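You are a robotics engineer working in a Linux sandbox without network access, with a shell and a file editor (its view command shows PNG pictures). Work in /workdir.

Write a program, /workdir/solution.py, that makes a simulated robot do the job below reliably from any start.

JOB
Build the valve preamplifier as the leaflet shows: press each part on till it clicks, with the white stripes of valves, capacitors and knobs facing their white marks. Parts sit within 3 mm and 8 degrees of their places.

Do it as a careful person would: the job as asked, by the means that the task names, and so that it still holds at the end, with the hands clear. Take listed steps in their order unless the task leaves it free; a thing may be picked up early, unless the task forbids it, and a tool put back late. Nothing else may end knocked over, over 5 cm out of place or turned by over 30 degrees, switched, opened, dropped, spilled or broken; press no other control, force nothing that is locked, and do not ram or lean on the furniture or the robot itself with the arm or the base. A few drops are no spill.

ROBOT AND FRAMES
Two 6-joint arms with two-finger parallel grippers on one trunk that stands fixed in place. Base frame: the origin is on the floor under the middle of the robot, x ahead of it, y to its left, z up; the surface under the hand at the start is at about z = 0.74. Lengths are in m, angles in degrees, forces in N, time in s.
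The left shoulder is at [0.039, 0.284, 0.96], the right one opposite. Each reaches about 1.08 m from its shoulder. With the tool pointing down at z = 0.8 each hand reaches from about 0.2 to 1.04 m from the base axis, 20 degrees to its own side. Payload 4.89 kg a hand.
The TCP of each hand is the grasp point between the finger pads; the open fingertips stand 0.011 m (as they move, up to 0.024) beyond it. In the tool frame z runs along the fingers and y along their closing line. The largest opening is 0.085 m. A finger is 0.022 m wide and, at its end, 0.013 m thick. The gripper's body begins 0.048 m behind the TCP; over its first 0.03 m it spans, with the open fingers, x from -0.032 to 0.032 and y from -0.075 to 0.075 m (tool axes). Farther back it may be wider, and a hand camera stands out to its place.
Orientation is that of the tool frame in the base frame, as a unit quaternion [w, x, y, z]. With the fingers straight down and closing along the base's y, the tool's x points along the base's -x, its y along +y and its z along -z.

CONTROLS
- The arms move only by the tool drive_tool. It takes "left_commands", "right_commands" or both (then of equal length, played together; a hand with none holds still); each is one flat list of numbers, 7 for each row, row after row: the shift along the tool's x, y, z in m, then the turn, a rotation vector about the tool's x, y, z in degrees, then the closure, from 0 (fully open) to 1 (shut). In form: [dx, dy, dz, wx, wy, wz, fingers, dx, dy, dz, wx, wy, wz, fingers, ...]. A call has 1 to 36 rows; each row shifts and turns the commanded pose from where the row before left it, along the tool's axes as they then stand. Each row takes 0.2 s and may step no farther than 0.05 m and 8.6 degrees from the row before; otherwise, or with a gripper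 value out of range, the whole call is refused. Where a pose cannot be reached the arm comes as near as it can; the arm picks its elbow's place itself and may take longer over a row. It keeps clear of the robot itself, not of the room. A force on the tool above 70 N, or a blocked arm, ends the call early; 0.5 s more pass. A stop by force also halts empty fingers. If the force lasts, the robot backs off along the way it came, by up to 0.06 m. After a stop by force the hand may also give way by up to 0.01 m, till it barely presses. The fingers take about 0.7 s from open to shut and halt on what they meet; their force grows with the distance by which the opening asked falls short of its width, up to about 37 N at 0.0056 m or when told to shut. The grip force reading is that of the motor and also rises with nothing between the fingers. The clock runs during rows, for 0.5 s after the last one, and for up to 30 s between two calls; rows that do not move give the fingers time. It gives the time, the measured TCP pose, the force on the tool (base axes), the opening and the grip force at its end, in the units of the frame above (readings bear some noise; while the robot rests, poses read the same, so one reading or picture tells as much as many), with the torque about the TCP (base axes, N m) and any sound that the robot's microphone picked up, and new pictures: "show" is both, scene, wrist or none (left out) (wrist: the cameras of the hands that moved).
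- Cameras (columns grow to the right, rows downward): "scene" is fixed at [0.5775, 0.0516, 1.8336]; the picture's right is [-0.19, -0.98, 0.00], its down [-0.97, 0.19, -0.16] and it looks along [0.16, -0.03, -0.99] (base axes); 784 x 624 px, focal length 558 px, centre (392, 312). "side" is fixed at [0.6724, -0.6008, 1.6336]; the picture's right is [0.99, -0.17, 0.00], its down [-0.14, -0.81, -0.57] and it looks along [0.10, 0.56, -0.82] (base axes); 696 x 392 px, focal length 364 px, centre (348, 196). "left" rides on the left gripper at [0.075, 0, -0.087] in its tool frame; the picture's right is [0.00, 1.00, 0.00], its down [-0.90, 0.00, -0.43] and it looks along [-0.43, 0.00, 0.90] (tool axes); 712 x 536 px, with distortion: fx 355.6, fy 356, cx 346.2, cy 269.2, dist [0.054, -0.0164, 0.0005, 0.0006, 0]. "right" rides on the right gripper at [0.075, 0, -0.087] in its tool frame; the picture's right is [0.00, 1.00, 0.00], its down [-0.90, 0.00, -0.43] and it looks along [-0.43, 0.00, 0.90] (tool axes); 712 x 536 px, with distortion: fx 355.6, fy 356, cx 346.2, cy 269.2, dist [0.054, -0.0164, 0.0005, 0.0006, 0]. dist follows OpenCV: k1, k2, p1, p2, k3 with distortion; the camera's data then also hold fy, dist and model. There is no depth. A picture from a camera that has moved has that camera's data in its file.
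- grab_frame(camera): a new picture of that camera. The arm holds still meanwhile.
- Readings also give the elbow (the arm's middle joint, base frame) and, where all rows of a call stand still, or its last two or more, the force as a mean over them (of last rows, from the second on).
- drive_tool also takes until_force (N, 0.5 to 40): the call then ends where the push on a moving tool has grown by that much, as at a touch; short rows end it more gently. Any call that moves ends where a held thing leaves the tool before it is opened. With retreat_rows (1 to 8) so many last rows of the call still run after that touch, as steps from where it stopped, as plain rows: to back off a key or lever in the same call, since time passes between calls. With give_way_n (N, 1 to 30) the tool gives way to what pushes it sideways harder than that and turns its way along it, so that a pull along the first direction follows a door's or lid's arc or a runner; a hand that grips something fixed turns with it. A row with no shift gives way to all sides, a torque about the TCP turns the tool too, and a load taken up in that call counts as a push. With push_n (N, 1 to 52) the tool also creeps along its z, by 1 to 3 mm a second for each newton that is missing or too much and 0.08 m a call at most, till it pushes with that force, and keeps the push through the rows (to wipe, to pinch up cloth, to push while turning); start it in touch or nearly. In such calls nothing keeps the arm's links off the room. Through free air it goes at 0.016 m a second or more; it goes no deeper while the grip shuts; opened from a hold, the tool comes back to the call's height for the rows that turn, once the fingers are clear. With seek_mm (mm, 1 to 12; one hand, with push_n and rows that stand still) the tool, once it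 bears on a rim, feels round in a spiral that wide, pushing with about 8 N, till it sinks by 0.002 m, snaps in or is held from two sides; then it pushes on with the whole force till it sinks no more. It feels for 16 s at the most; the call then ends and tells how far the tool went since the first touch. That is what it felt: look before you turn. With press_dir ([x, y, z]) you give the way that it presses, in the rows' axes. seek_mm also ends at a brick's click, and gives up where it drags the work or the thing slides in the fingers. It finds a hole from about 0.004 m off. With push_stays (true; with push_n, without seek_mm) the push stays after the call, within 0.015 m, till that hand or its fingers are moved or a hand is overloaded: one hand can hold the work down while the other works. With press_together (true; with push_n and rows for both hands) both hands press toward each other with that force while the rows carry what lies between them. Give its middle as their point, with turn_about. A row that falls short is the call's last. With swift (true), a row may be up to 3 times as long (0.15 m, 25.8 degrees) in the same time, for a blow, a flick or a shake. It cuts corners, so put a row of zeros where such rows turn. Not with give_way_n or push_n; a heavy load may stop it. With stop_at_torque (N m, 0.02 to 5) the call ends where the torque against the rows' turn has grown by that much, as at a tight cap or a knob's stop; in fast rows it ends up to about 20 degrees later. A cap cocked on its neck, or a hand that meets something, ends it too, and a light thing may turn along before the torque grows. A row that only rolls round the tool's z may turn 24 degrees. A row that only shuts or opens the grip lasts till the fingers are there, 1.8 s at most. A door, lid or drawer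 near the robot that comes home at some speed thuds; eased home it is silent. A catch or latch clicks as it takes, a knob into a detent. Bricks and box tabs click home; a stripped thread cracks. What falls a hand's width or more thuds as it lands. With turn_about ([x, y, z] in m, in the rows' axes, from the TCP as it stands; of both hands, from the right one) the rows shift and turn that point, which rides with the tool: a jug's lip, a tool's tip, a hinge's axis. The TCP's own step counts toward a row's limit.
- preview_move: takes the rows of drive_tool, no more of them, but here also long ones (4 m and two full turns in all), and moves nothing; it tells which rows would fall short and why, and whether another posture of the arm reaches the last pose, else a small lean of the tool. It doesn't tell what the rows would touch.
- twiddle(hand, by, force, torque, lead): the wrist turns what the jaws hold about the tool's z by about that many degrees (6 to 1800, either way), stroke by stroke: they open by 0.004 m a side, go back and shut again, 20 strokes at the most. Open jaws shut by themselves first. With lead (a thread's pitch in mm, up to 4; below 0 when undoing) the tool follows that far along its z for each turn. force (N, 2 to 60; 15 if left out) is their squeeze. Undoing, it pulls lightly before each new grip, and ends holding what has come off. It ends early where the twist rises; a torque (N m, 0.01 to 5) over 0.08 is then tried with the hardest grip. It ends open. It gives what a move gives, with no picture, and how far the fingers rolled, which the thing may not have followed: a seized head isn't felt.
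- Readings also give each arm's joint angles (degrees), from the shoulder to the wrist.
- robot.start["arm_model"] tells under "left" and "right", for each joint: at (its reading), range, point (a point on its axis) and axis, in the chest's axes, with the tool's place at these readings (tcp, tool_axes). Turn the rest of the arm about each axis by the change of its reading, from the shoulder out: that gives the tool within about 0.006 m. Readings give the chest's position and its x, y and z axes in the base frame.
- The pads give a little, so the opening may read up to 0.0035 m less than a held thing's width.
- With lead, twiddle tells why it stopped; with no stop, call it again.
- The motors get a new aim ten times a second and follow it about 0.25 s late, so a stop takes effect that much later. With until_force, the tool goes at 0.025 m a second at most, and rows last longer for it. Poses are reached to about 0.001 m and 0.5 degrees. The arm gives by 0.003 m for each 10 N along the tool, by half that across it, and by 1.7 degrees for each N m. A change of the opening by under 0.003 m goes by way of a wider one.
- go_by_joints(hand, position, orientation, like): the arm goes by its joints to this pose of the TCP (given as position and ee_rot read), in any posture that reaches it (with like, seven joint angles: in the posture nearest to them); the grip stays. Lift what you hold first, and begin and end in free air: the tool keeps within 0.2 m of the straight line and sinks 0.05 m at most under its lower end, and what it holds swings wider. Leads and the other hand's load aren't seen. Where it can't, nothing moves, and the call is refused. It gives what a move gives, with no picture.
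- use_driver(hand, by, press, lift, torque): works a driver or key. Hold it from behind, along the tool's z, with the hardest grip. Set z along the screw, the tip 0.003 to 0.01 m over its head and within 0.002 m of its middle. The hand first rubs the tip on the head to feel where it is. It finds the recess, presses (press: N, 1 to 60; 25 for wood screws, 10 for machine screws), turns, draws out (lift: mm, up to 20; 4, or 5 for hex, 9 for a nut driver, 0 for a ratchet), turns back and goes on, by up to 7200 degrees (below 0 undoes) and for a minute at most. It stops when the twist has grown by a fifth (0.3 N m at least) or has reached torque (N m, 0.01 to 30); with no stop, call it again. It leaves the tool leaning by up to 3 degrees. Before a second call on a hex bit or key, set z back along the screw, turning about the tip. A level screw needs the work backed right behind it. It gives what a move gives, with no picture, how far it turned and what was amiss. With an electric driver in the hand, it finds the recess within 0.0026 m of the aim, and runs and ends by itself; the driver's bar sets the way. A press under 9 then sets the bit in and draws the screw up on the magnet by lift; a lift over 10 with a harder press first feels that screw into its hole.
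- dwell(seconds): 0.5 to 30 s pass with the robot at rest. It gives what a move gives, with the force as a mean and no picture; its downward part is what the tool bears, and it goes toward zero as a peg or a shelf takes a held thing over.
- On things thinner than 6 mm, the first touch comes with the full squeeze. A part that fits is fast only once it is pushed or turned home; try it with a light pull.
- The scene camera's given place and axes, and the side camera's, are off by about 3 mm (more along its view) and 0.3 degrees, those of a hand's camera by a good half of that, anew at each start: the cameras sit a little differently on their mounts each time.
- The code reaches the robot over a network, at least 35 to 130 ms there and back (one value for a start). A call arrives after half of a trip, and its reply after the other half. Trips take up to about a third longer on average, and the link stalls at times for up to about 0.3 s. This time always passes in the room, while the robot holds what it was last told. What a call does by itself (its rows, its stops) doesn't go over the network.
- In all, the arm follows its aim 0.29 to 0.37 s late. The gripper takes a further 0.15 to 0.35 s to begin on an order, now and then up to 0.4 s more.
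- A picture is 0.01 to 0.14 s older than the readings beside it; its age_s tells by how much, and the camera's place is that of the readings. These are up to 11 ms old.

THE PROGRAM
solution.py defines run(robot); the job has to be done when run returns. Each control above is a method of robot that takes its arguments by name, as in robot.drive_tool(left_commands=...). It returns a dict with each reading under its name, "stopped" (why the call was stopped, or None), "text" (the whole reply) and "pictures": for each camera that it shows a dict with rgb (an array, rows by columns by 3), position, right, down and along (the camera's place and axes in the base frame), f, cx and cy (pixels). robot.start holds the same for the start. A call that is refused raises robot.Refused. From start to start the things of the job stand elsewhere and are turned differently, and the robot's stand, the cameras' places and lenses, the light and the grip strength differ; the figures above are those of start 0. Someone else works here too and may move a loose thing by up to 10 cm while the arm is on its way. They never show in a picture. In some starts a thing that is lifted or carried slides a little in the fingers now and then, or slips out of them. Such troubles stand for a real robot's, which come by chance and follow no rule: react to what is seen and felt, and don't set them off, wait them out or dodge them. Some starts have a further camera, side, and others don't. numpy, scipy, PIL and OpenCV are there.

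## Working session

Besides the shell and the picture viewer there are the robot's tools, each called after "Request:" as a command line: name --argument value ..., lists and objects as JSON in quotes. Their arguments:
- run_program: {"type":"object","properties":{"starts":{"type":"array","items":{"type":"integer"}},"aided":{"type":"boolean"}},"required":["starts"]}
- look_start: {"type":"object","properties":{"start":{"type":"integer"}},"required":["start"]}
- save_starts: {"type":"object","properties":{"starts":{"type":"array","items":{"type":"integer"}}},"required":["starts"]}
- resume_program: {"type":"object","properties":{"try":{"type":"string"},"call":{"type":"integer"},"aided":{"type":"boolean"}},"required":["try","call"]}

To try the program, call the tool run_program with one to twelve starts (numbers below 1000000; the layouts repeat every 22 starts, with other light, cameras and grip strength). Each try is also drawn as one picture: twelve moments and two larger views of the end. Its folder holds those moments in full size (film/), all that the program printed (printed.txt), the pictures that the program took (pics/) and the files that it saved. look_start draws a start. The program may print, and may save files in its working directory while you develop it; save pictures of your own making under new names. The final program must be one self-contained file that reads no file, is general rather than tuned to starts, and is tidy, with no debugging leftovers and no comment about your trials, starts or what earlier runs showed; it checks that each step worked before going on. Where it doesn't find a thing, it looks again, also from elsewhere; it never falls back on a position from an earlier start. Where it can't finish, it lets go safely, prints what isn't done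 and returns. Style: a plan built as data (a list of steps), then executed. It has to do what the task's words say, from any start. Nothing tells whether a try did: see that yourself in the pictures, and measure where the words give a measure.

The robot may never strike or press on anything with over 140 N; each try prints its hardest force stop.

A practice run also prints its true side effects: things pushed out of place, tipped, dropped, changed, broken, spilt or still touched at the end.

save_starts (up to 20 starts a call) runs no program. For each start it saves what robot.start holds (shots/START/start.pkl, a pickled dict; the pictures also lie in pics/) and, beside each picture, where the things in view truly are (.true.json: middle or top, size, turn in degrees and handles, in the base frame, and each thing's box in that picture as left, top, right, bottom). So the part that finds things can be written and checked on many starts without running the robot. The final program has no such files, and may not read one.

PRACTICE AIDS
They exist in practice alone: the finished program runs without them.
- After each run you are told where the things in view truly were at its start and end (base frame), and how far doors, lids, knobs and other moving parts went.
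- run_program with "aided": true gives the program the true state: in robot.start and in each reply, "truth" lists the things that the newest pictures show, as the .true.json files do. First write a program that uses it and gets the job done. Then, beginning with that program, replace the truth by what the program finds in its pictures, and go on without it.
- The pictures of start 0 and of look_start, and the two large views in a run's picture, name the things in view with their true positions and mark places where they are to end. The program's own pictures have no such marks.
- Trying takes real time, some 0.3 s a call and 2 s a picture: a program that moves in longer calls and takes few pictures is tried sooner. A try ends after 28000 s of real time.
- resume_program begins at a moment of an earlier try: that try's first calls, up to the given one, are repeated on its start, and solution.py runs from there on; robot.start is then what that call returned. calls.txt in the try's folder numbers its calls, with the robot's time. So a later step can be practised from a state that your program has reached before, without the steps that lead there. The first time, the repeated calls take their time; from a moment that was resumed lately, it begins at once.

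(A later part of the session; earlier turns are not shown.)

```bash
cd /workdir; cat src/s4_finders.py
```

```text
# ------------------------------------------------------------------ finding the big things

def find_table(view):
    """The table's top as a solid. Its front edge is the line at which the wood begins most sharply."""
    step, best = 0.005, (-np.inf, None)
    grid = np.pad(square_grid(0.7, step), ((0, 0), (0, 0), (0, 1)))[:, 90:191]
    for yaw in np.arange(-15.0, 15.1, 1.0):
        frame = pose_at([0.6, 0.0, TABLE], turn(Z, yaw))
        seen = view.sees(apply(frame, grid))
        wood = (sample(view.likeness('wood'), view.project(apply(frame, grid))) * seen).sum(axis=0) / (seen.sum(axis=0) + 20)
        rise = np.convolve(wood, np.r_[np.ones(6), -np.ones(6)], 'valid')
        if rise.max() > best[0]:
            best = rise.max(), frame @ pose_at([grid[0, rise.argmax() + 6, 0] - step / 2 + TABLE_HALF[0], 0.0, 0.0])
    return Solid(best[1], TABLE_HALF, -0.2, 0.2)


def table_mask(view, table, heights=(0.0, 0.06), margin=0.02):
    """The pixels that show the table, or may show something that stands on it."""
    pixels = np.stack(np.meshgrid(*(np.arange(1.5, size, 4.0) for size in view.size)), axis=-1)
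    mask = np.any([table.distance(view.on_level(pixels, TABLE + height)) < margin for height in heights], axis=0)
    return cv2.resize(mask.astype(np.float32), tuple(view.size), interpolation=cv2.INTER_NEAREST) * view.usable


def find_furnishing(view, kind, table, old=None):
    """The chassis, the board or the leaflet: the rectangle of its size that best holds its colour.

    Where it was seen before and still fits there, the old sighting stands.
    """
    likeness = view.likeness(kind.colour) * (view.usable if kind is LEAFLET else table_mask(view, table))
    size = int(2 * kind.half[1] * view.scale(view.on_level(view.middle, TABLE)))
    if kind is LEAFLET:
        likeness = cv2.morphologyEx(likeness, cv2.MORPH_CLOSE, np.ones((5, 5)))
        for contour in cv2.findContours((likeness > 0.5).astype(np.uint8), cv2.RETR_EXTERNAL, cv2.CHAIN_APPROX_SIMPLE)[0]:
            cv2.fillPoly(likeness, [contour], 1.0)
    peak = cv2.minMaxLoc(cv2.blur(likeness, (size, size), borderType=cv2.BORDER_CONSTANT))[3]
    lean = LEAFLET_LEAN if kind is LEAFLET else 0.0
    stance = pose_at(kind.half[1] * np.sin(np.radians(lean)) * Z, turn(X, lean))
    grid = square_grid(kind.half[0] + 0.016, 0.008).reshape(-1, 2)
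    over = (np.abs(grid) - kind.half).max(axis=1)
    is_used = (over < 0.016) & ((over > -0.024) | (np.arange(len(grid)) % 3 == 0))
    face, is_inner = apply(stance, np.c_[grid, np.full(len(grid), kind.height)][is_used]), over[is_used] < 0.0
    score, place, yaw = 0.0, view.on_level(np.array(peak), TABLE + face[:, 2].mean()) - face[:, 2].mean() * Z, -90.0
    for step, spread, count in ((0.024, 36.0 if lean else 90.0, 19), (0.009, 9.0, 7), (0.003, 3.0, 7)):
        places, tries = place + np.pad(square_grid(3.5 * step, step).reshape(-1, 2), ((0, 0), (0, 1))), []
        for angle in yaw + np.linspace(-spread, spread, count):
            points = face @ turn(Z, angle).T + places[:, None]
            seen, values = view.sees(points), sample(likeness, view.project(points))
            inner, border = ((values * seen)[:, part].sum(axis=1) / (seen[:, part].sum(axis=1) + 10)
                             for part in (is_inner, ~is_inner))
            best = np.argmax(inner - 0.5 * border)
            tries.append(((inner - 0.5 * border)[best], places[best], angle))
        score, place, yaw = max(tries, key=lambda item: item[0])
    if score < 0.3:
        return old
    fits = [snap_to_edges(view, kind, pose_at(place, turn(Z, yaw + flip)) @ stance, LEVEL_FREEDOM)
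            for flip in ((0.0,) if lean else (0.0, 180.0))]
    if old:
        score, pose = min(fits, key=lambda fit: difference(fit[1], old.pose)[1])
        if difference(pose, old.pose)[0] < 0.012 or snap_to_edges(view, kind, old.pose, 0.3 * LEVEL_FREEDOM)[0] > score - 0.05:
            old.seen_from = min(old.seen_from, length(place - view.eye))
            return old
        fits = [(score, pose)]
    elif kind is CHASSIS:
        back_row = [[x, BACK_ROW + y, SOCKET_TOP] for x in np.arange(-0.135, 0.135, 0.004) for y in (-0.008, 0.008)]
        fits = [(-sample(likeness, view.project(apply(pose, back_row))).mean(), pose) for _, pose in fits]
    return Thing(kind, max(fits, key=lambda fit: fit[0])[1], length(place - view.eye))


class Ground:
    """A map of the table in cells of 0.01 m, which tells where big things stand that are none of the kit's."""

    def __init__(self, table):
        ticks = (np.arange(0.015 - half, half, 0.01) for half in TABLE_HALF)
        self.cells = apply(table.pose, np.stack(np.meshgrid(*ticks, [0.0]), axis=-1)[:, :, 0])
        self.is_bare, self.is_covered = np.zeros((2, *self.cells.shape[:2]), bool)

    def enter(self, view, solids):
        is_seen = view.sees(self.cells, solids) & (unit(view.eye - self.cells)[..., 2] > 0.4)
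        is_foreign = sample(view.likeness('foreign'), view.project(self.cells)) > 0.5
        self.is_bare |= is_seen & ~is_foreign
        self.is_covered |= is_seen & is_foreign

    def clutter(self):
        patches = cv2.morphologyEx((self.is_covered & ~self.is_bare).astype(np.uint8), cv2.MORPH_OPEN, np.ones((3, 3)))
        count, labels = cv2.connectedComponents(patches)
        boxes = []
        for cells in (self.cells[labels == index] for index in range(1, count)):
            if len(cells) > 50:
                middle, sides, yaw = cv2.minAreaRect(cells[:, :2].astype(np.float32))
                boxes.append(Solid(pose_at([*middle, TABLE], turn(Z, yaw)), np.array(sides) / 2 + 0.005, 0.0, 0.07))
        return boxes


# ------------------------------------------------------------------ the chassis's print and holes

def landmarks():
    """Rows of: place on the chassis, sign of its contrast, half its window, least and greatest area."""
    dot, hole, mark = (-1.0, 0.0045, 1.5e-6, 9e-6), (-1.0, 0.0042, 4e-6, 20e-6), (1.0, 0.009, 30e-6, 60e-6)
    rows = []
    for step in PLAN:
        seat = np.array(step.seat)
        if step.kind is VALVE:
            rows.append((seat[0], 0.0226, DECK + 0.0003, *mark))
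            rows += [(*(seat + [x, y, 0.0]), *hole) for x, y in ((0.007, 0), (-0.007, 0), (0, 0.0055), (0, -0.0085))]
        elif step.kind in KNOBS:
            rows.append((seat[0], -0.0314, DECK + 0.0003, *mark))
            rows += [(*(seat + 0.021 * radial(BACK + 27.0 * n))[:2], DECK, *dot) for n in range(-5, 6) if n]
    return np.array(rows)


LANDMARKS = landmarks()


def landmarks_in_sight(view, pose, solids):
    points = apply(pose, LANDMARKS[:, :3])
    rims = points[:, None] + 0.7 * LANDMARKS[:, 4, None, None] * radial([0.0, 90.0, 180.0, 270.0]) + 0.001 * Z
    way = view.eye - points
    return np.all(view.sees(rims, solids), axis=1) & (way[:, 2] / length(way) ** 2 * view.focal[0] > 700.0)


def align_landmarks(view, pose, solids, reach):
    """The chassis's pose within a reach at which most landmarks fall on spots of their kind."""
    chosen = LANDMARKS[landmarks_in_sight(view, pose, solids)]
    if len(chosen) < 5:
        return pose
    logs, middle = np.log(view.rgb.mean(axis=2) + 10.0), apply(pose, chosen[:, :3]).mean(axis=0)
    blur = 0.001 * view.scale(middle)
    spots = np.clip(cv2.GaussianBlur(logs, (0, 0), blur) - cv2.GaussianBlur(logs, (0, 0), 3 * blur), -0.08, 0.08)
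    shifts = np.pad(square_grid(reach, 0.001).reshape(-1, 2), ((0, 0), (0, 1)))
    best = -np.inf, pose
    for yaw in np.linspace(-1.0, 1.0, 7) * reach / 0.35:
        turned = twisted(pose, np.r_[np.zeros(5), yaw], middle)
        scores = sample(spots, view.project(apply(turned, chosen[:, :3]) + shifts[:, None])) @ chosen[:, 3]
        if scores.max() > best[0]:
            best = scores.max(), shifted(turned, shifts[scores.argmax()])
    return best[1]


def spot_landmarks(view, pose, solids):
    """Landmarks found near where the pose puts them: their places on the chassis and in the picture."""
    step, grey, places, pixels = 0.0002, view.rgb.mean(axis=2), [], []
    for *place, sign, reach, least, most in LANDMARKS[landmarks_in_sight(view, pose, solids)]:
        grid = view.project(apply(pose, place + np.pad(square_grid(reach, step), ((0, 0), (0, 0), (0, 1)))))
        patch = sample(grey, grid)
        contrast = sign * (patch - np.median(patch))
        if contrast.max() < 10.0:
            continue
        _, labels, stats, _ = cv2.connectedComponentsWithStats((contrast > 0.5 * contrast.max()).astype(np.uint8))
        spot = labels == 1 + np.argmax(stats[1:, cv2.CC_STAT_AREA])
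        if least < spot.sum() * step ** 2 < most and spot.sum() == spot[1:-1, 1:-1].sum():
            places.append(place)
            pixels.append(grid[spot].mean(axis=0))
    return np.reshape(places, (-1, 3)), np.reshape(pixels, (-1, 2))


def fit_chassis(views, pose, solids, mount=None, reach=0.004):
    """The chassis's pose from its landmarks in a hand camera's views, and that camera's mount.

    Without a mount given, it is worked out too. The pose is None where too few landmarks fit.
    """
    is_free, mount = mount is None, np.zeros(6) if mount is None else mount
    guesses = [align_landmarks(view, pose, solids, reach) for view in views]
    pose = guesses[0]
    for _ in range(2):
        spots = [spot_landmarks(view, guess, solids) for view, guess in zip(views, guesses)]
        if min(len(places) for places, _ in spots) < 5:
            return None, mount

        def moved(values):
            return spun(shifted(pose, [0.001 * values[0], 0.001 * values[1], 0.0]), 0.5 * values[2])

        def misses(values):
            for view in views:
                view.remount(0.001 * values[3:] if is_free else mount)
            return np.concatenate([(view.project(apply(moved(values), places)) - pixels).ravel()
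                                   for view, (places, pixels) in zip(views, spots)] + [0.1 * values])

        values = least_squares(misses, np.r_[np.zeros(3), 1000 * mount][:9 if is_free else 3],
                               loss='soft_l1', f_scale=0.3).x
        errors = length(misses(values)[:-len(values)].reshape(-1, 2))
        pose, mount = moved(values), 0.001 * values[3:] if is_free else mount
        guesses = [pose] * len(views)
    expected = sum(landmarks_in_sight(view, pose, solids).sum() for view in views)
    return (pose if np.sum(errors < 1.0) >= max(5, 0.4 * expected) else None), mount


# ------------------------------------------------------------------ finding the parts

SURE, NEW, FOUND, LOST = 0.75, 0.62, 0.52, 0.42      # the matches at which a part is trusted, believed, confirmed and given up


def resting_poses(kind):
    """The ways in which a part may rest with its middle over the origin, and how unlikely each is if it never fell."""
    yaws = np.arange(0.0, 180.0, 15.0)
    standing = [0.0] if kind.is_round else yaws
    poses = [(pose_at(kind.pins * Z, turn(Z, yaw)), 0.0) for yaw in standing if kind is not CAPACITOR]
    if kind.pins and kind is not VALVE:
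        poses += [(pose_at(kind.height * Z, turn(Z, yaw) @ DOWNWARD), 0.12) for yaw in standing]
    for roll, yaw in itertools.product((0,) if kind.is_round else (0, 1), np.r_[yaws, yaws + 180.0] if kind is VALVE else yaws):
        rotation = turn(Z, yaw) @ turn(Y, 90.0) @ turn(Z, 90.0 * roll)
        poses.append((pose_at(kind.half[roll] * Z - rotation[:, 2] * kind.height / 2, rotation),
                      0.0 if kind is CAPACITOR else 0.1))
    return poses


def holes_of(board):
    return [apply(board.pose, [x, y, BOARD.height]) for x, y, _ in BOARD_HOLES] if board else []


def guesses_at(view, kind, pixel, slabs):
    """Poses of a part that would show at this pixel, on the table or on a slab, and how unlikely each is."""
    levels = [(None, 0.0), *((slab, slab.kind.height) for slab in slabs), *((slab, SOCKET_TOP) for slab in slabs if slab.kind is CHASSIS)]
    guesses = []
    for (slab, level), (pose, penalty) in itertools.product(levels, resting_poses(kind)):
        middle = apply(pose, [0.0, 0.0, kind.height / 2])
        place = view.on_level(pixel, TABLE + level + middle[2])
        if [other for other in slabs if other.is_under(place)] == ([slab] if slab else []):
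            guesses.append((shifted(pose, place - middle), penalty + (0.06 if slab else 0.0)))
    return guesses


def guesses_in_holes(kind, slabs):
    """For each of the board's holes, the poses of a part that stands with its pins in it."""
    holes = [hole for slab in slabs if slab.kind is BOARD and kind.pins for hole in holes_of(slab)]
    yaws = [0.0] if kind.is_round else np.arange(0.0, 180.0, 15.0)
    return [(hole + kind.height / 2 * Z, [(pose_at(hole, turn(Z, yaw)), 0.0) for yaw in yaws]) for hole in holes]


def patch_middles(view, kind, patches):
    """Middles of those patches that are about a part's size, and of the halves of the bigger ones."""
    count, labels, stats, middles = cv2.connectedComponentsWithStats(patches)
    for index in range(1, count):
        left, top, width, height, area = stats[index]
        scale = view.scale(view.on_level(middles[index], TABLE + kind.height / 2))
        share = area / (2 * kind.half[0] * max(kind.height, 2 * kind.half[0]) * scale ** 2)
        is_cut = min(left, top, *(view.size - [left + width, top + height])) == 0
        if 0.06 < share < (1.5 if is_cut else 5.0):
            yield middles[index]
            if share > 1.0:
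                pixels = np.argwhere(labels == index)[:, ::-1].astype(np.float32)
                along = (pixels - middles[index]) @ np.linalg.svd(pixels - middles[index], full_matrices=False)[2][0]
                yield from (pixels[along * side > 0.25 * along.std()].mean(axis=0) for side in (-1, 1))


def seeds_of(view, kind, free):
    """Pixels at which a part may show, by its colour. A dark part is also sought with thin shadows cut away."""
    likeness = np.maximum(view.likeness(kind.colour), (kind is BLACK_KNOB) * view.likeness(kind.second_colour))
    patches, scale, seeds = (likeness * free > 0.5).astype(np.uint8), view.scale(view.on_level(view.middle, TABLE)), []
    for operation, radius in ((cv2.MORPH_CLOSE, 0.004), (cv2.MORPH_OPEN, 0.009))[:1 + (kind.colour == 'dark')]:
        disc = cv2.getStructuringElement(cv2.MORPH_ELLIPSE, (2 * int(radius * scale) + 1,) * 2)
        patches = cv2.morphologyEx(patches, operation, disc)
        seeds += [middle for middle in patch_middles(view, kind, patches)
                  if all(length(middle - seed) > 0.008 * scale for seed in seeds)]
    return seeds


def evenness(view, kind, pose):
    """How plain the middle of a part looks, from 0 to 1: a knob is plain, a valve's glass glitters."""
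    centre = apply(pose, [0.0, 0.0, kind.height - (VALVE_GLASS if kind is VALVE else 0.0)])
    disc = square_grid(1.0, 0.125).reshape(-1, 2)
    pixels = view.project(centre) + disc[length(disc) < 1.0] * 0.0105 * view.scale(centre)
    logs = np.log(sample(view.rgb, pixels).mean(axis=1) + 15.0)
    return ramp(-np.median(np.abs(logs - np.median(logs))), -0.16, -0.07)


def settle(view, kind, pose, solids, freedom=LEVEL_FREEDOM, reach=0.0):
    """Fits a pose that is nearly right, or right to within a reach; tells how well the part then matches."""
    ranges = [pixels for pixels in (9.0, 6.0) if pixels < reach * view.scale(pose[:3, 3])] + [4.0, 3.0, 2.0, 1.5, 1.5]
    score, pose = snap_to_edges(view, kind, pose, freedom, solids, ranges)
    if kind.colour == 'dark' and pose[2, 2] > 0.98:
        score -= 0.25 * abs(evenness(view, kind, pose) - (kind is BLACK_KNOB))
    return score, pose


def is_same_stance(kind, first, second):
    """Whether two poses put a part's body alike, but for its place on the level."""
    rise = apply(first, kind.height / 2 * Z)[2] - apply(second, kind.height / 2 * Z)[2]
    agreement = first[:3, 2] @ second[:3, 2]
    agreement = agreement if kind is VALVE else abs(agreement) * (kind.is_round or abs(first[:3, 0] @ second[:3, 0]))
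    return abs(rise) < 0.008 and agreement > 0.9


def best_fits(view, kind, guesses, reach, solids, count):
    """The guesses that match best, each of another stance, fitted to the view: (match, unlikeliness, pose)."""
    tries, fits = [(*search(view, kind, pose, reach, solids), penalty) for pose, penalty in guesses], []
    for score, pose, penalty in sorted(tries, key=lambda item: item[2] - item[0]):
        if score > 0.3 and len(fits) < count and not any(is_same_stance(kind, pose, other) for *_, other in fits):
            score, pose = settle(view, kind, pose, solids, reach=0.005)
            fits.append((score, penalty, pose))
    return fits


def find_parts(view, kind, free, slabs, solids, odds):
    """Parts of one kind where the picture is free, in poses no more unlikely than 'odds': (match, kind, pose)."""
    groups = [(guesses_at(view, kind, pixel, slabs), 1.1 * kind.half[0]) for pixel in seeds_of(view, kind, free)]
    groups += [(guesses, 0.008) for middle, guesses in guesses_in_holes(kind, slabs)
               if sample(free, view.project(middle)) > 0.5 and view.sees(middle[None])[0]]
    found = []
    for guesses, reach in groups:
        for score, penalty, pose in best_fits(view, kind, [guess for guess in guesses if guess[1] <= odds], reach, solids, 3):
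            hidden = 1.0 - Outline(view, kind, pose, solids).share
            found.append((score - penalty - 0.5 * max(hidden - 0.15, 0.0), kind, pose))
    return found


def likeliest_stance(view, part, slabs, solids, has_fallen):
    """Weighs a part's fitted pose against the other ways in which it could rest there.

    Gives the best one's match and pose, and its lead over the next.
    """
    kind, pixel, scale = part.kind, view.project(part.centre), view.scale(part.centre)
    near = cv2.circle(np.zeros_like(view.usable), tuple(pixel.round().astype(int).tolist()), int(0.065 * scale), 1.0, -1)
    seeds = [seed for seed in seeds_of(view, kind, near)[:1] if 0.006 < length(seed - pixel) / scale < 0.035]
    guesses = [guess for place in (pixel, *seeds) for guess in guesses_at(view, kind, place, slabs)]
    for middle, poses in guesses_in_holes(kind, slabs):
        guesses += poses if length(view.project(middle) - pixel) < 0.015 * scale else []
    guesses = [(pose, 0.0 if has_fallen else penalty) for pose, penalty in guesses]
    own = min([penalty for pose, penalty in guesses if is_same_stance(kind, pose, part.pose)], default=0.0)
    if kind.is_round and part.is_upright:
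        guesses = [guess for guess in guesses if not is_same_stance(kind, guess[0], part.pose)]
    fits = []
    for score, penalty, pose in [(settle(view, kind, part.pose, solids)[0], own - 0.03, part.pose),
                                 *best_fits(view, kind, guesses, 0.012, solids, 4)]:
        is_wrong_way_up = kind.pins and abs(pose[2, 2]) > 0.9 and end_verdict(view, kind, pose, solids) is False
        fits.append((score - penalty - (0.2 if is_wrong_way_up else 0.0), score, pose))
    merit, score, pose = max(fits, key=lambda fit: fit[0])
    return score, pose, merit - max([fit[0] for fit in fits if not is_same_stance(kind, fit[2], pose)], default=0.0)


def turn_in_hand(view, kind, pose):
    """By how much a held knob has turned from this pose, as far as its pointer shows; it may also hang lower."""
    slides = [pose @ pose_at(-drop * Z) for drop in np.arange(-0.003, 0.018, 0.001)]
    nearest = max(slides, key=lambda slide: match(view, kind, Outline(view, kind, slide))[0])
    freedom = np.vstack([pose[:3, :3] * [0.0007, 0.0007, 0.002], np.zeros((3, 3))])
    score, shown = snap_to_edges(view, kind, nearest, freedom, ranges=(8, 6, 4, 3, 2))
    angle = stripe_angle(view, kind, shown, [])[0] if score > FOUND else None
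    return 0.0 if angle is None else wrapped(angle)
```

```bash
cd /workdir; cat src/s5_bench.py src/s7_arm.py
```

```text
# ------------------------------------------------------------------ what is known of the table

class Bench:
    """The things on the table, as last seen."""

    def __init__(self):
        self.chassis = self.board = self.leaflet = self.table = self.ground = None
        self.loose, self.done, self.phantoms, self.clutter = [], [], [], []
        self.upset = set()         # the kinds of which a part may have fallen
        self.held = None

    def seat(self, step):
        return self.chassis.pose @ pose_at(step.seat, turn(Z, step.faces))

    def slabs(self):
        return [slab for slab in (self.chassis, self.board) if slab]

    def solids(self, *without):
        mounted = [Thing(step.kind, self.seat(step)) for step in self.done]
        things = [*self.slabs(), self.leaflet, *mounted, *self.loose]
        return solids_of(thing for thing in things if thing and thing not in without) + self.clutter

    def loose_of(self, kind):
        return [part for part in self.loose if part.kind is kind]

    def open_steps(self, kind):
        return [step for step in PLAN if step.kind is kind and step not in self.done]

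    def missing(self, kind):
        known = [*self.loose, *self.done, *([self.held] if self.held else [])]
        return sum(step.kind is kind for step in PLAN) - sum(item.kind is kind for item in known)

    def find_furnishings(self, view):
        """Finds the table, the chassis, the board and the leaflet."""
        self.table = self.table or find_table(view)
        self.ground = self.ground or Ground(self.table)
        self.chassis = find_furnishing(view, CHASSIS, self.table, self.chassis)
        self.board = find_furnishing(view, BOARD, self.table, self.board)
        self.leaflet = find_furnishing(view, LEAFLET, self.table, self.leaflet)

    def observe(self, view, is_thorough=False):
        """Brings the loose parts up to date from a view, and looks there for those that are missing.

        A thorough look also considers parts that have fallen over, or on to the chassis.
        """
        self.revisit_board(view)
        shown = [self.revisit(view, part) for part in sorted(self.loose, key=lambda part: length(part.centre - view.eye))]
        missing = {kind for kind in KINDS if self.missing(kind) > 0}
        if missing:
            covers = self.solids(*self.slabs(), *self.loose) + solids_of(filter(None, shown)) + view.screens
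            free = view.blot(table_mask(view, self.table), covers)
            self.discover(view, free, 0.0, view.blot(np.ones_like(free), self.chassis.solids()))
            if is_thorough or missing & self.upset:
                self.look_round_valves(view)
                self.discover(view, view.blot(free, solids_of(self.loose_of(SHIELD))), 1.0)
        self.ground.enter(view, [solid for solid in self.solids() if solid not in self.clutter])
        self.clutter = self.ground.clutter()

    def revisit_board(self, view):
        """Refines the board's pose from a close view, or marks the board as lost."""
        board, solids = self.board, self.solids(self.board)
        distance = length(board.centre - view.eye) if board else np.inf
        share = Outline(view, BOARD, board.pose, solids).share if distance < 0.40 else 0.0
        if share > 0.35:
            pose = search(view, BOARD, board.pose, 0.010, solids)[1]
            score, pose = snap_to_edges(view, BOARD, pose, LEVEL_FREEDOM, solids, (6.0, 4.0, 3.0, 2.0, 1.5))
            if score < FOUND:
                board.seen_from = np.inf
            elif share > 0.5 and distance < 1.25 * board.seen_from:
                board.pose, board.seen_from = pose, distance

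    def revisit(self, view, part):
        """Checks a part against a view; gives it as that view shows it, or None if it is gone."""
        kind, distance, solids = part.kind, length(part.centre - view.eye), self.solids(part, self.board)
        share = Outline(view, kind, part.pose, solids).share
        is_overview = view.eye[2] > TABLE + 0.7
        if share < 0.55 or (distance > 0.38 and not is_overview):
            return part
        spread = part.spread + view.spread(part.centre) + 0.001 ** 2 * np.eye(2)
        is_vague = max(distance, part.seen_from) > 0.5 and not (kind.is_round and part.is_upright)
        tries = [search(view, kind, twisted(part.pose, np.r_[np.zeros(5), np.radians(yaw)], part.centre), 0.012, solids, spread)
                 for yaw in ((-12.0, -6.0, 0.0, 6.0, 12.0) if is_vague else (0.0,))]
        score, pose = settle(view, kind, max(tries, key=lambda item: item[0])[1], solids)
        if distance < CLOSE and share > 0.8 and (score < SURE or not part.knows_stance):
            score, pose = self.reconsider(view, part, pose, solids)
        if distance < CLOSE and (score < FOUND or not Thing(kind, pose).is_upright):
            free_score, free_pose = settle(view, kind, pose, solids, FULL_FREEDOM, 0.005)
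            if free_score > max(score + 0.08, SURE) and is_leaning(Thing(kind, free_pose), self.solids(part)):
                score, pose = free_score, free_pose
        if score < LOST and share > 0.8:
            self.loose.remove(part)
            if part.seen_from > 0.5 and not is_overview:
                self.phantoms.append(part)
            return None
        shown = Thing(kind, pose, distance, view.spread(part.centre) / share ** 4)
        if score > FOUND and not is_overview:
            if strangeness(shown.centre - part.centre, spread) > 4.0 and share > 0.8:
                part.forget()
            blend(part, shown)
            if distance < CLOSE:
                read_marks(view, part, pose, solids)
        return shown

    def reconsider(self, view, part, pose, solids):
        """Lets a close view decide how a part stands or lies; gives the match and the pose that it favours."""
        kind = part.kind
        score, best, lead = likeliest_stance(view, Thing(kind, pose), self.slabs(), solids, kind in self.upset)
        if is_same_stance(kind, best, pose):
            best = best if best[:3, 2] @ pose[:3, 2] > 0.0 else flipped(kind, best)
            best = spun(best, bearing(pose[:3, 0] @ best[:3, :3]) if kind.is_round else 180.0 * (pose[:3, 0] @ best[:3, 0] < 0.0))
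        elif score < NEW or (part.knows_stance and lead < 0.1):
            return settle(view, kind, pose, solids)
        else:
            part.forget()
            part.pose = best
        part.certainty += lead * (score > FOUND)
        return score, best

    def discover(self, view, free, odds, region=1.0):
        """Adds the missing parts that show where the picture is free, and marks those places as taken."""
        for colour in dict.fromkeys(kind.colour for kind in KINDS):
            kinds = [kind for kind in KINDS if kind.colour == colour]
            if all(self.missing(kind) <= 0 for kind in kinds):
                continue
            solids = self.solids(self.board)
            where = free * region * (table_mask(view, self.table, (0.0,), -0.006) if colour == 'dark' else 1.0)
            found = [fit for kind in kinds for fit in find_parts(view, kind, where, self.slabs(), solids, odds)]
            for score, kind, pose in sorted(found, key=lambda fit: -fit[0]):
                part = Thing(kind, pose)
                part.seen_from, part.spread = length(part.centre - view.eye), view.spread(part.centre)
                if score > NEW and sample(free * region, view.project(part.centre)) > 0.5 and self.has_room_for(part):
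                    self.loose.append(part)
                    view.blot(free, part.solids())
                    if part.seen_from < CLOSE:
                        read_marks(view, part, pose, solids)

    def look_round_valves(self, view):
        """Adds a missing shield that has dropped over one of the mounted valves."""
        for step in self.open_steps(SHIELD):
            seat, solids = self.seat(step), self.solids()
            if self.missing(SHIELD) > 0 and all(length((part.centre - seat[:3, 3])[:2]) > 0.03 for part in self.loose):
                guesses = [(shifted(seat, rise * Z), 0.0) for rise in (0.0, SHIELD.entry)]
                for score, _, pose in best_fits(view, SHIELD, guesses, 0.004, solids, 1):
                    if score > NEW and Outline(view, SHIELD, pose, solids).share > 0.55:
                        self.loose.append(Thing(SHIELD, pose))

    def has_room_for(self, part):
        """Whether a newly seen part can be real. A close look outvotes a far one."""
        axis = apply(part.pose, np.linspace(0.25, 0.75, 3)[:, None] * part.kind.height * Z)
        if self.table.distance(part.centre) > 0.02:
            return False
        if any(solid.distance(axis).min() < 0.4 * min(part.kind.half[0], 0.015) for solid in self.solids()):
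            return False
        if part.seen_from > 0.5 and any(old.kind is part.kind and length(old.centre - part.centre) < 0.01 for old in self.phantoms):
            return False
        if self.missing(part.kind) <= 0:
            rivals = [other for other in self.loose if other.kind is part.kind and other.seen_from > 0.5]
            if part.seen_from > CLOSE or not rivals:
                return False
            self.loose = [other for other in self.loose if other not in rivals]
        return True


def is_leaning(part, solids):
    """Whether a part's pose is that of one that leans on one of the solids."""
    skin = np.vstack([solid.skin(0.008) for solid in part.solids()])
    return (not part.is_upright and skin[:, 2].min() > TABLE - 0.002
            and min(solid.distance(skin).min() for solid in solids) < 0.003)


def blend(part, shown):
    """Moves a part toward where a view shows it, as far as that view is the surer."""
    gain = part.spread @ np.linalg.inv(part.spread + shown.spread)
    centre = part.centre + np.r_[gain @ (shown.centre - part.centre)[:2], 0.0]
    if shown.seen_from < 1.25 * part.seen_from:
        part.pose, centre[2] = shown.pose, shown.centre[2]
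    part.pose = shifted(part.pose, centre - part.centre)
    part.spread = part.spread - gain @ part.spread + 0.0005 ** 2 * np.eye(2)
    part.seen_from = min(part.seen_from, shown.seen_from)


def read_marks(view, part, pose, solids):
    """Turns a part's frame so that it agrees with the end and the stripe that the view shows at this pose."""
    kind, verdict = part.kind, end_verdict(view, part.kind, pose, solids)
    if verdict is False:
        part.pose, pose = flipped(kind, part.pose), flipped(kind, pose)
    part.knows_top |= verdict is not None
    angle, blank = stripe_angle(view, kind, pose, solids) if kind.is_marked else (0.0, [])
    part.blank_sides += blank
    if angle is not None:
        part.pose, part.knows_face = spun(part.pose, angle), True
        part.knows_top |= kind in KNOBS
# ------------------------------------------------------------------ driving an arm

STRIDE, SWIVEL, MOST_ROWS = 0.046, 8.0, 36       # the most that a row shifts and turns, and rows to a call
TOUCH, PULL = 4.0, 9.0                           # the forces at which a guarded move and a light pull end


def paced(effort):
    """Shares of a way, one for each row, that begin and end gently; 'effort' is its length in full rows."""
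    count = int(np.ceil(effort)) + 2
    speeds = np.minimum(np.minimum(np.arange(count) + 1, count - np.arange(count)), 3)
    return np.cumsum(speeds) / speeds.sum()


def between(start, goal, shares):
    """Poses on the straight way from one pose to another."""
    twist = Rotation.from_matrix(start[:3, :3].T @ goal[:3, :3]).as_rotvec()
    return pose_at(start[:3, 3] + shares[:, None] * (goal[:3, 3] - start[:3, 3]),
                   start[:3, :3] @ Rotation.from_rotvec(shares[:, None] * twist).as_matrix())


def effort_of(start, goal):
    return np.max(np.array(difference(start, goal)) / (STRIDE, SWIVEL))


class Arm:
    """One arm with its gripper and its camera."""

    def __init__(self, robot, hand):
        self.robot, self.hand = robot, hand
        self.mount = self.wood = None          # what is known of its camera
        self.leg = self.load = None            # the carry that it is on, and the part's pose in the tool's frame
        self.has_clicked = False
        self.read(robot.start)
        self.opening = self.width

    def read(self, reply):
        w, x, y, z = reply[f'{self.hand}_ee_rot']
        self.pose = pose_at(reply[f'{self.hand}_position'], Rotation.from_quat([x, y, z, w]).as_matrix())
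        self.joints = np.delete(reply[f'{self.hand}_joint angles'], 2)
        self.width, self.force = reply[f'{self.hand}_width'], np.array(reply[f'{self.hand}_contact_force'])
        self.stop = reply.get('stopped') or ''
        self.has_clicked |= any(sound in str(reply.get('heard')) for sound in ('snap', 'click'))

    @property
    def is_parked(self):
        return difference(self.pose, parking(self.hand))[0] < 0.02

    def follow(self, poses, **options):
        """Drives the tool through the poses, a row to each; tells whether it went all the way."""
        steps = inverse(np.array([self.pose, *poses[:-1]])) @ poses
        closure = np.clip(1.0 - self.opening / FULL_OPENING, 0.0, 1.0)
        rows = np.c_[steps[:, :3, 3], Rotation.from_matrix(steps[:, :3, :3]).as_rotvec(degrees=True), np.full(len(steps), closure)]
        for first in range(0, len(rows), MOST_ROWS):
            reply = self.robot.drive_tool(**{f'{self.hand}_commands': rows[first:first + MOST_ROWS].ravel().tolist()}, **options)
            self.read(reply)
            if self.stop:
                return False
        return True

    def glide(self, goal, **options):
        """Moves the tool straight to a pose; tells whether it went all the way."""
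        return self.follow(between(self.pose, goal, paced(effort_of(self.pose, goal))), **options)

    def feel_along(self, goal):
        """Moves slowly to a pose, or till the tool touches something."""
        count = int(np.ceil(max(2.0 * effort_of(self.pose, goal), 1.0)))
        self.follow(between(self.pose, goal, np.arange(1, count + 1) / count), until_force=TOUCH)

    def come_down(self, goal):
        """Feels its way down to a pose from right above it; tells whether it got there."""
        above = shifted(goal, (self.pose[2, 3] - goal[2, 3]) * Z)
        if np.any(np.array(difference(self.pose, above)) > (0.0025, 3.0)):
            self.glide(above)
        self.feel_along(goal)
        return self.pose[2, 3] - goal[2, 3] < (0.003 if self.stop else 0.007)

    def rise(self):
        self.glide(shifted(self.pose, HOVER * Z))

    def settle(self, goal):
        """Takes out what is left of a move's error."""
        for _ in range(3):
            if np.all(np.array(difference(self.pose, goal)) < (0.0009, 0.6)):
                break
            self.follow([goal])

    def travel(self, goal, solids):
        """Moves through free air, round the solids."""
        load = self.leg and np.vstack([solid.skin(0.02) for solid in Thing(self.leg.part.kind, self.load).solids()])
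        path = plan_path(self.hand, self.pose, goal, max(self.width, self.opening), solids, load)
        tools = forward_kinematics(self.hand, path)[0]
        efforts = np.cumsum([0.0] + [effort_of(*pair) + 1e-6 for pair in zip(tools, tools[1:])])
        joints = np.stack([np.interp(paced(efforts[-1]) * efforts[-1], efforts, column) for column in path.T], axis=1)
        has_arrived = self.follow([*forward_kinematics(self.hand, joints)[0], goal])
        if not has_arrived or np.any(np.array(difference(self.pose, goal)) > (0.008, 3.0)):
            raise Setback(f'the {self.hand} arm was stopped on its way')

    def set_opening(self, opening):
        self.opening = opening
        self.follow([self.pose])

    def is_closed_on(self, grip):
        return -0.0045 < self.width - grip.width < 0.003

    def push_home(self, force):
        """Presses straight down, feeling round for the hole; tells whether the part has found it."""
        self.follow([self.pose], push_n=force, seek_mm=5.0, press_dir=(-self.pose[2, :3]).tolist())
        return self.has_clicked or 'it sank' in self.stop

    def draw_out(self, height):
        """Lifts the gripped part with no more than a light pull; tells whether it came."""
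        self.follow([self.pose] * 3)
        return self.glide(shifted(self.pose, height * Z), until_force=PULL + max(self.force[2], 0.0)) or self.width < 0.01

    def look(self):
        picture = self.robot.grab_frame(camera=self.hand)['pictures'][self.hand]
        wood, share = wood_colour(picture['rgb'])
        if share > 0.1 or self.wood is None:
            self.wood = wood
        view = View(picture, np.zeros(6) if self.mount is None else self.mount, self.wood)
        view.screens = gripper_solids(self.pose, self.width)
        return view
```

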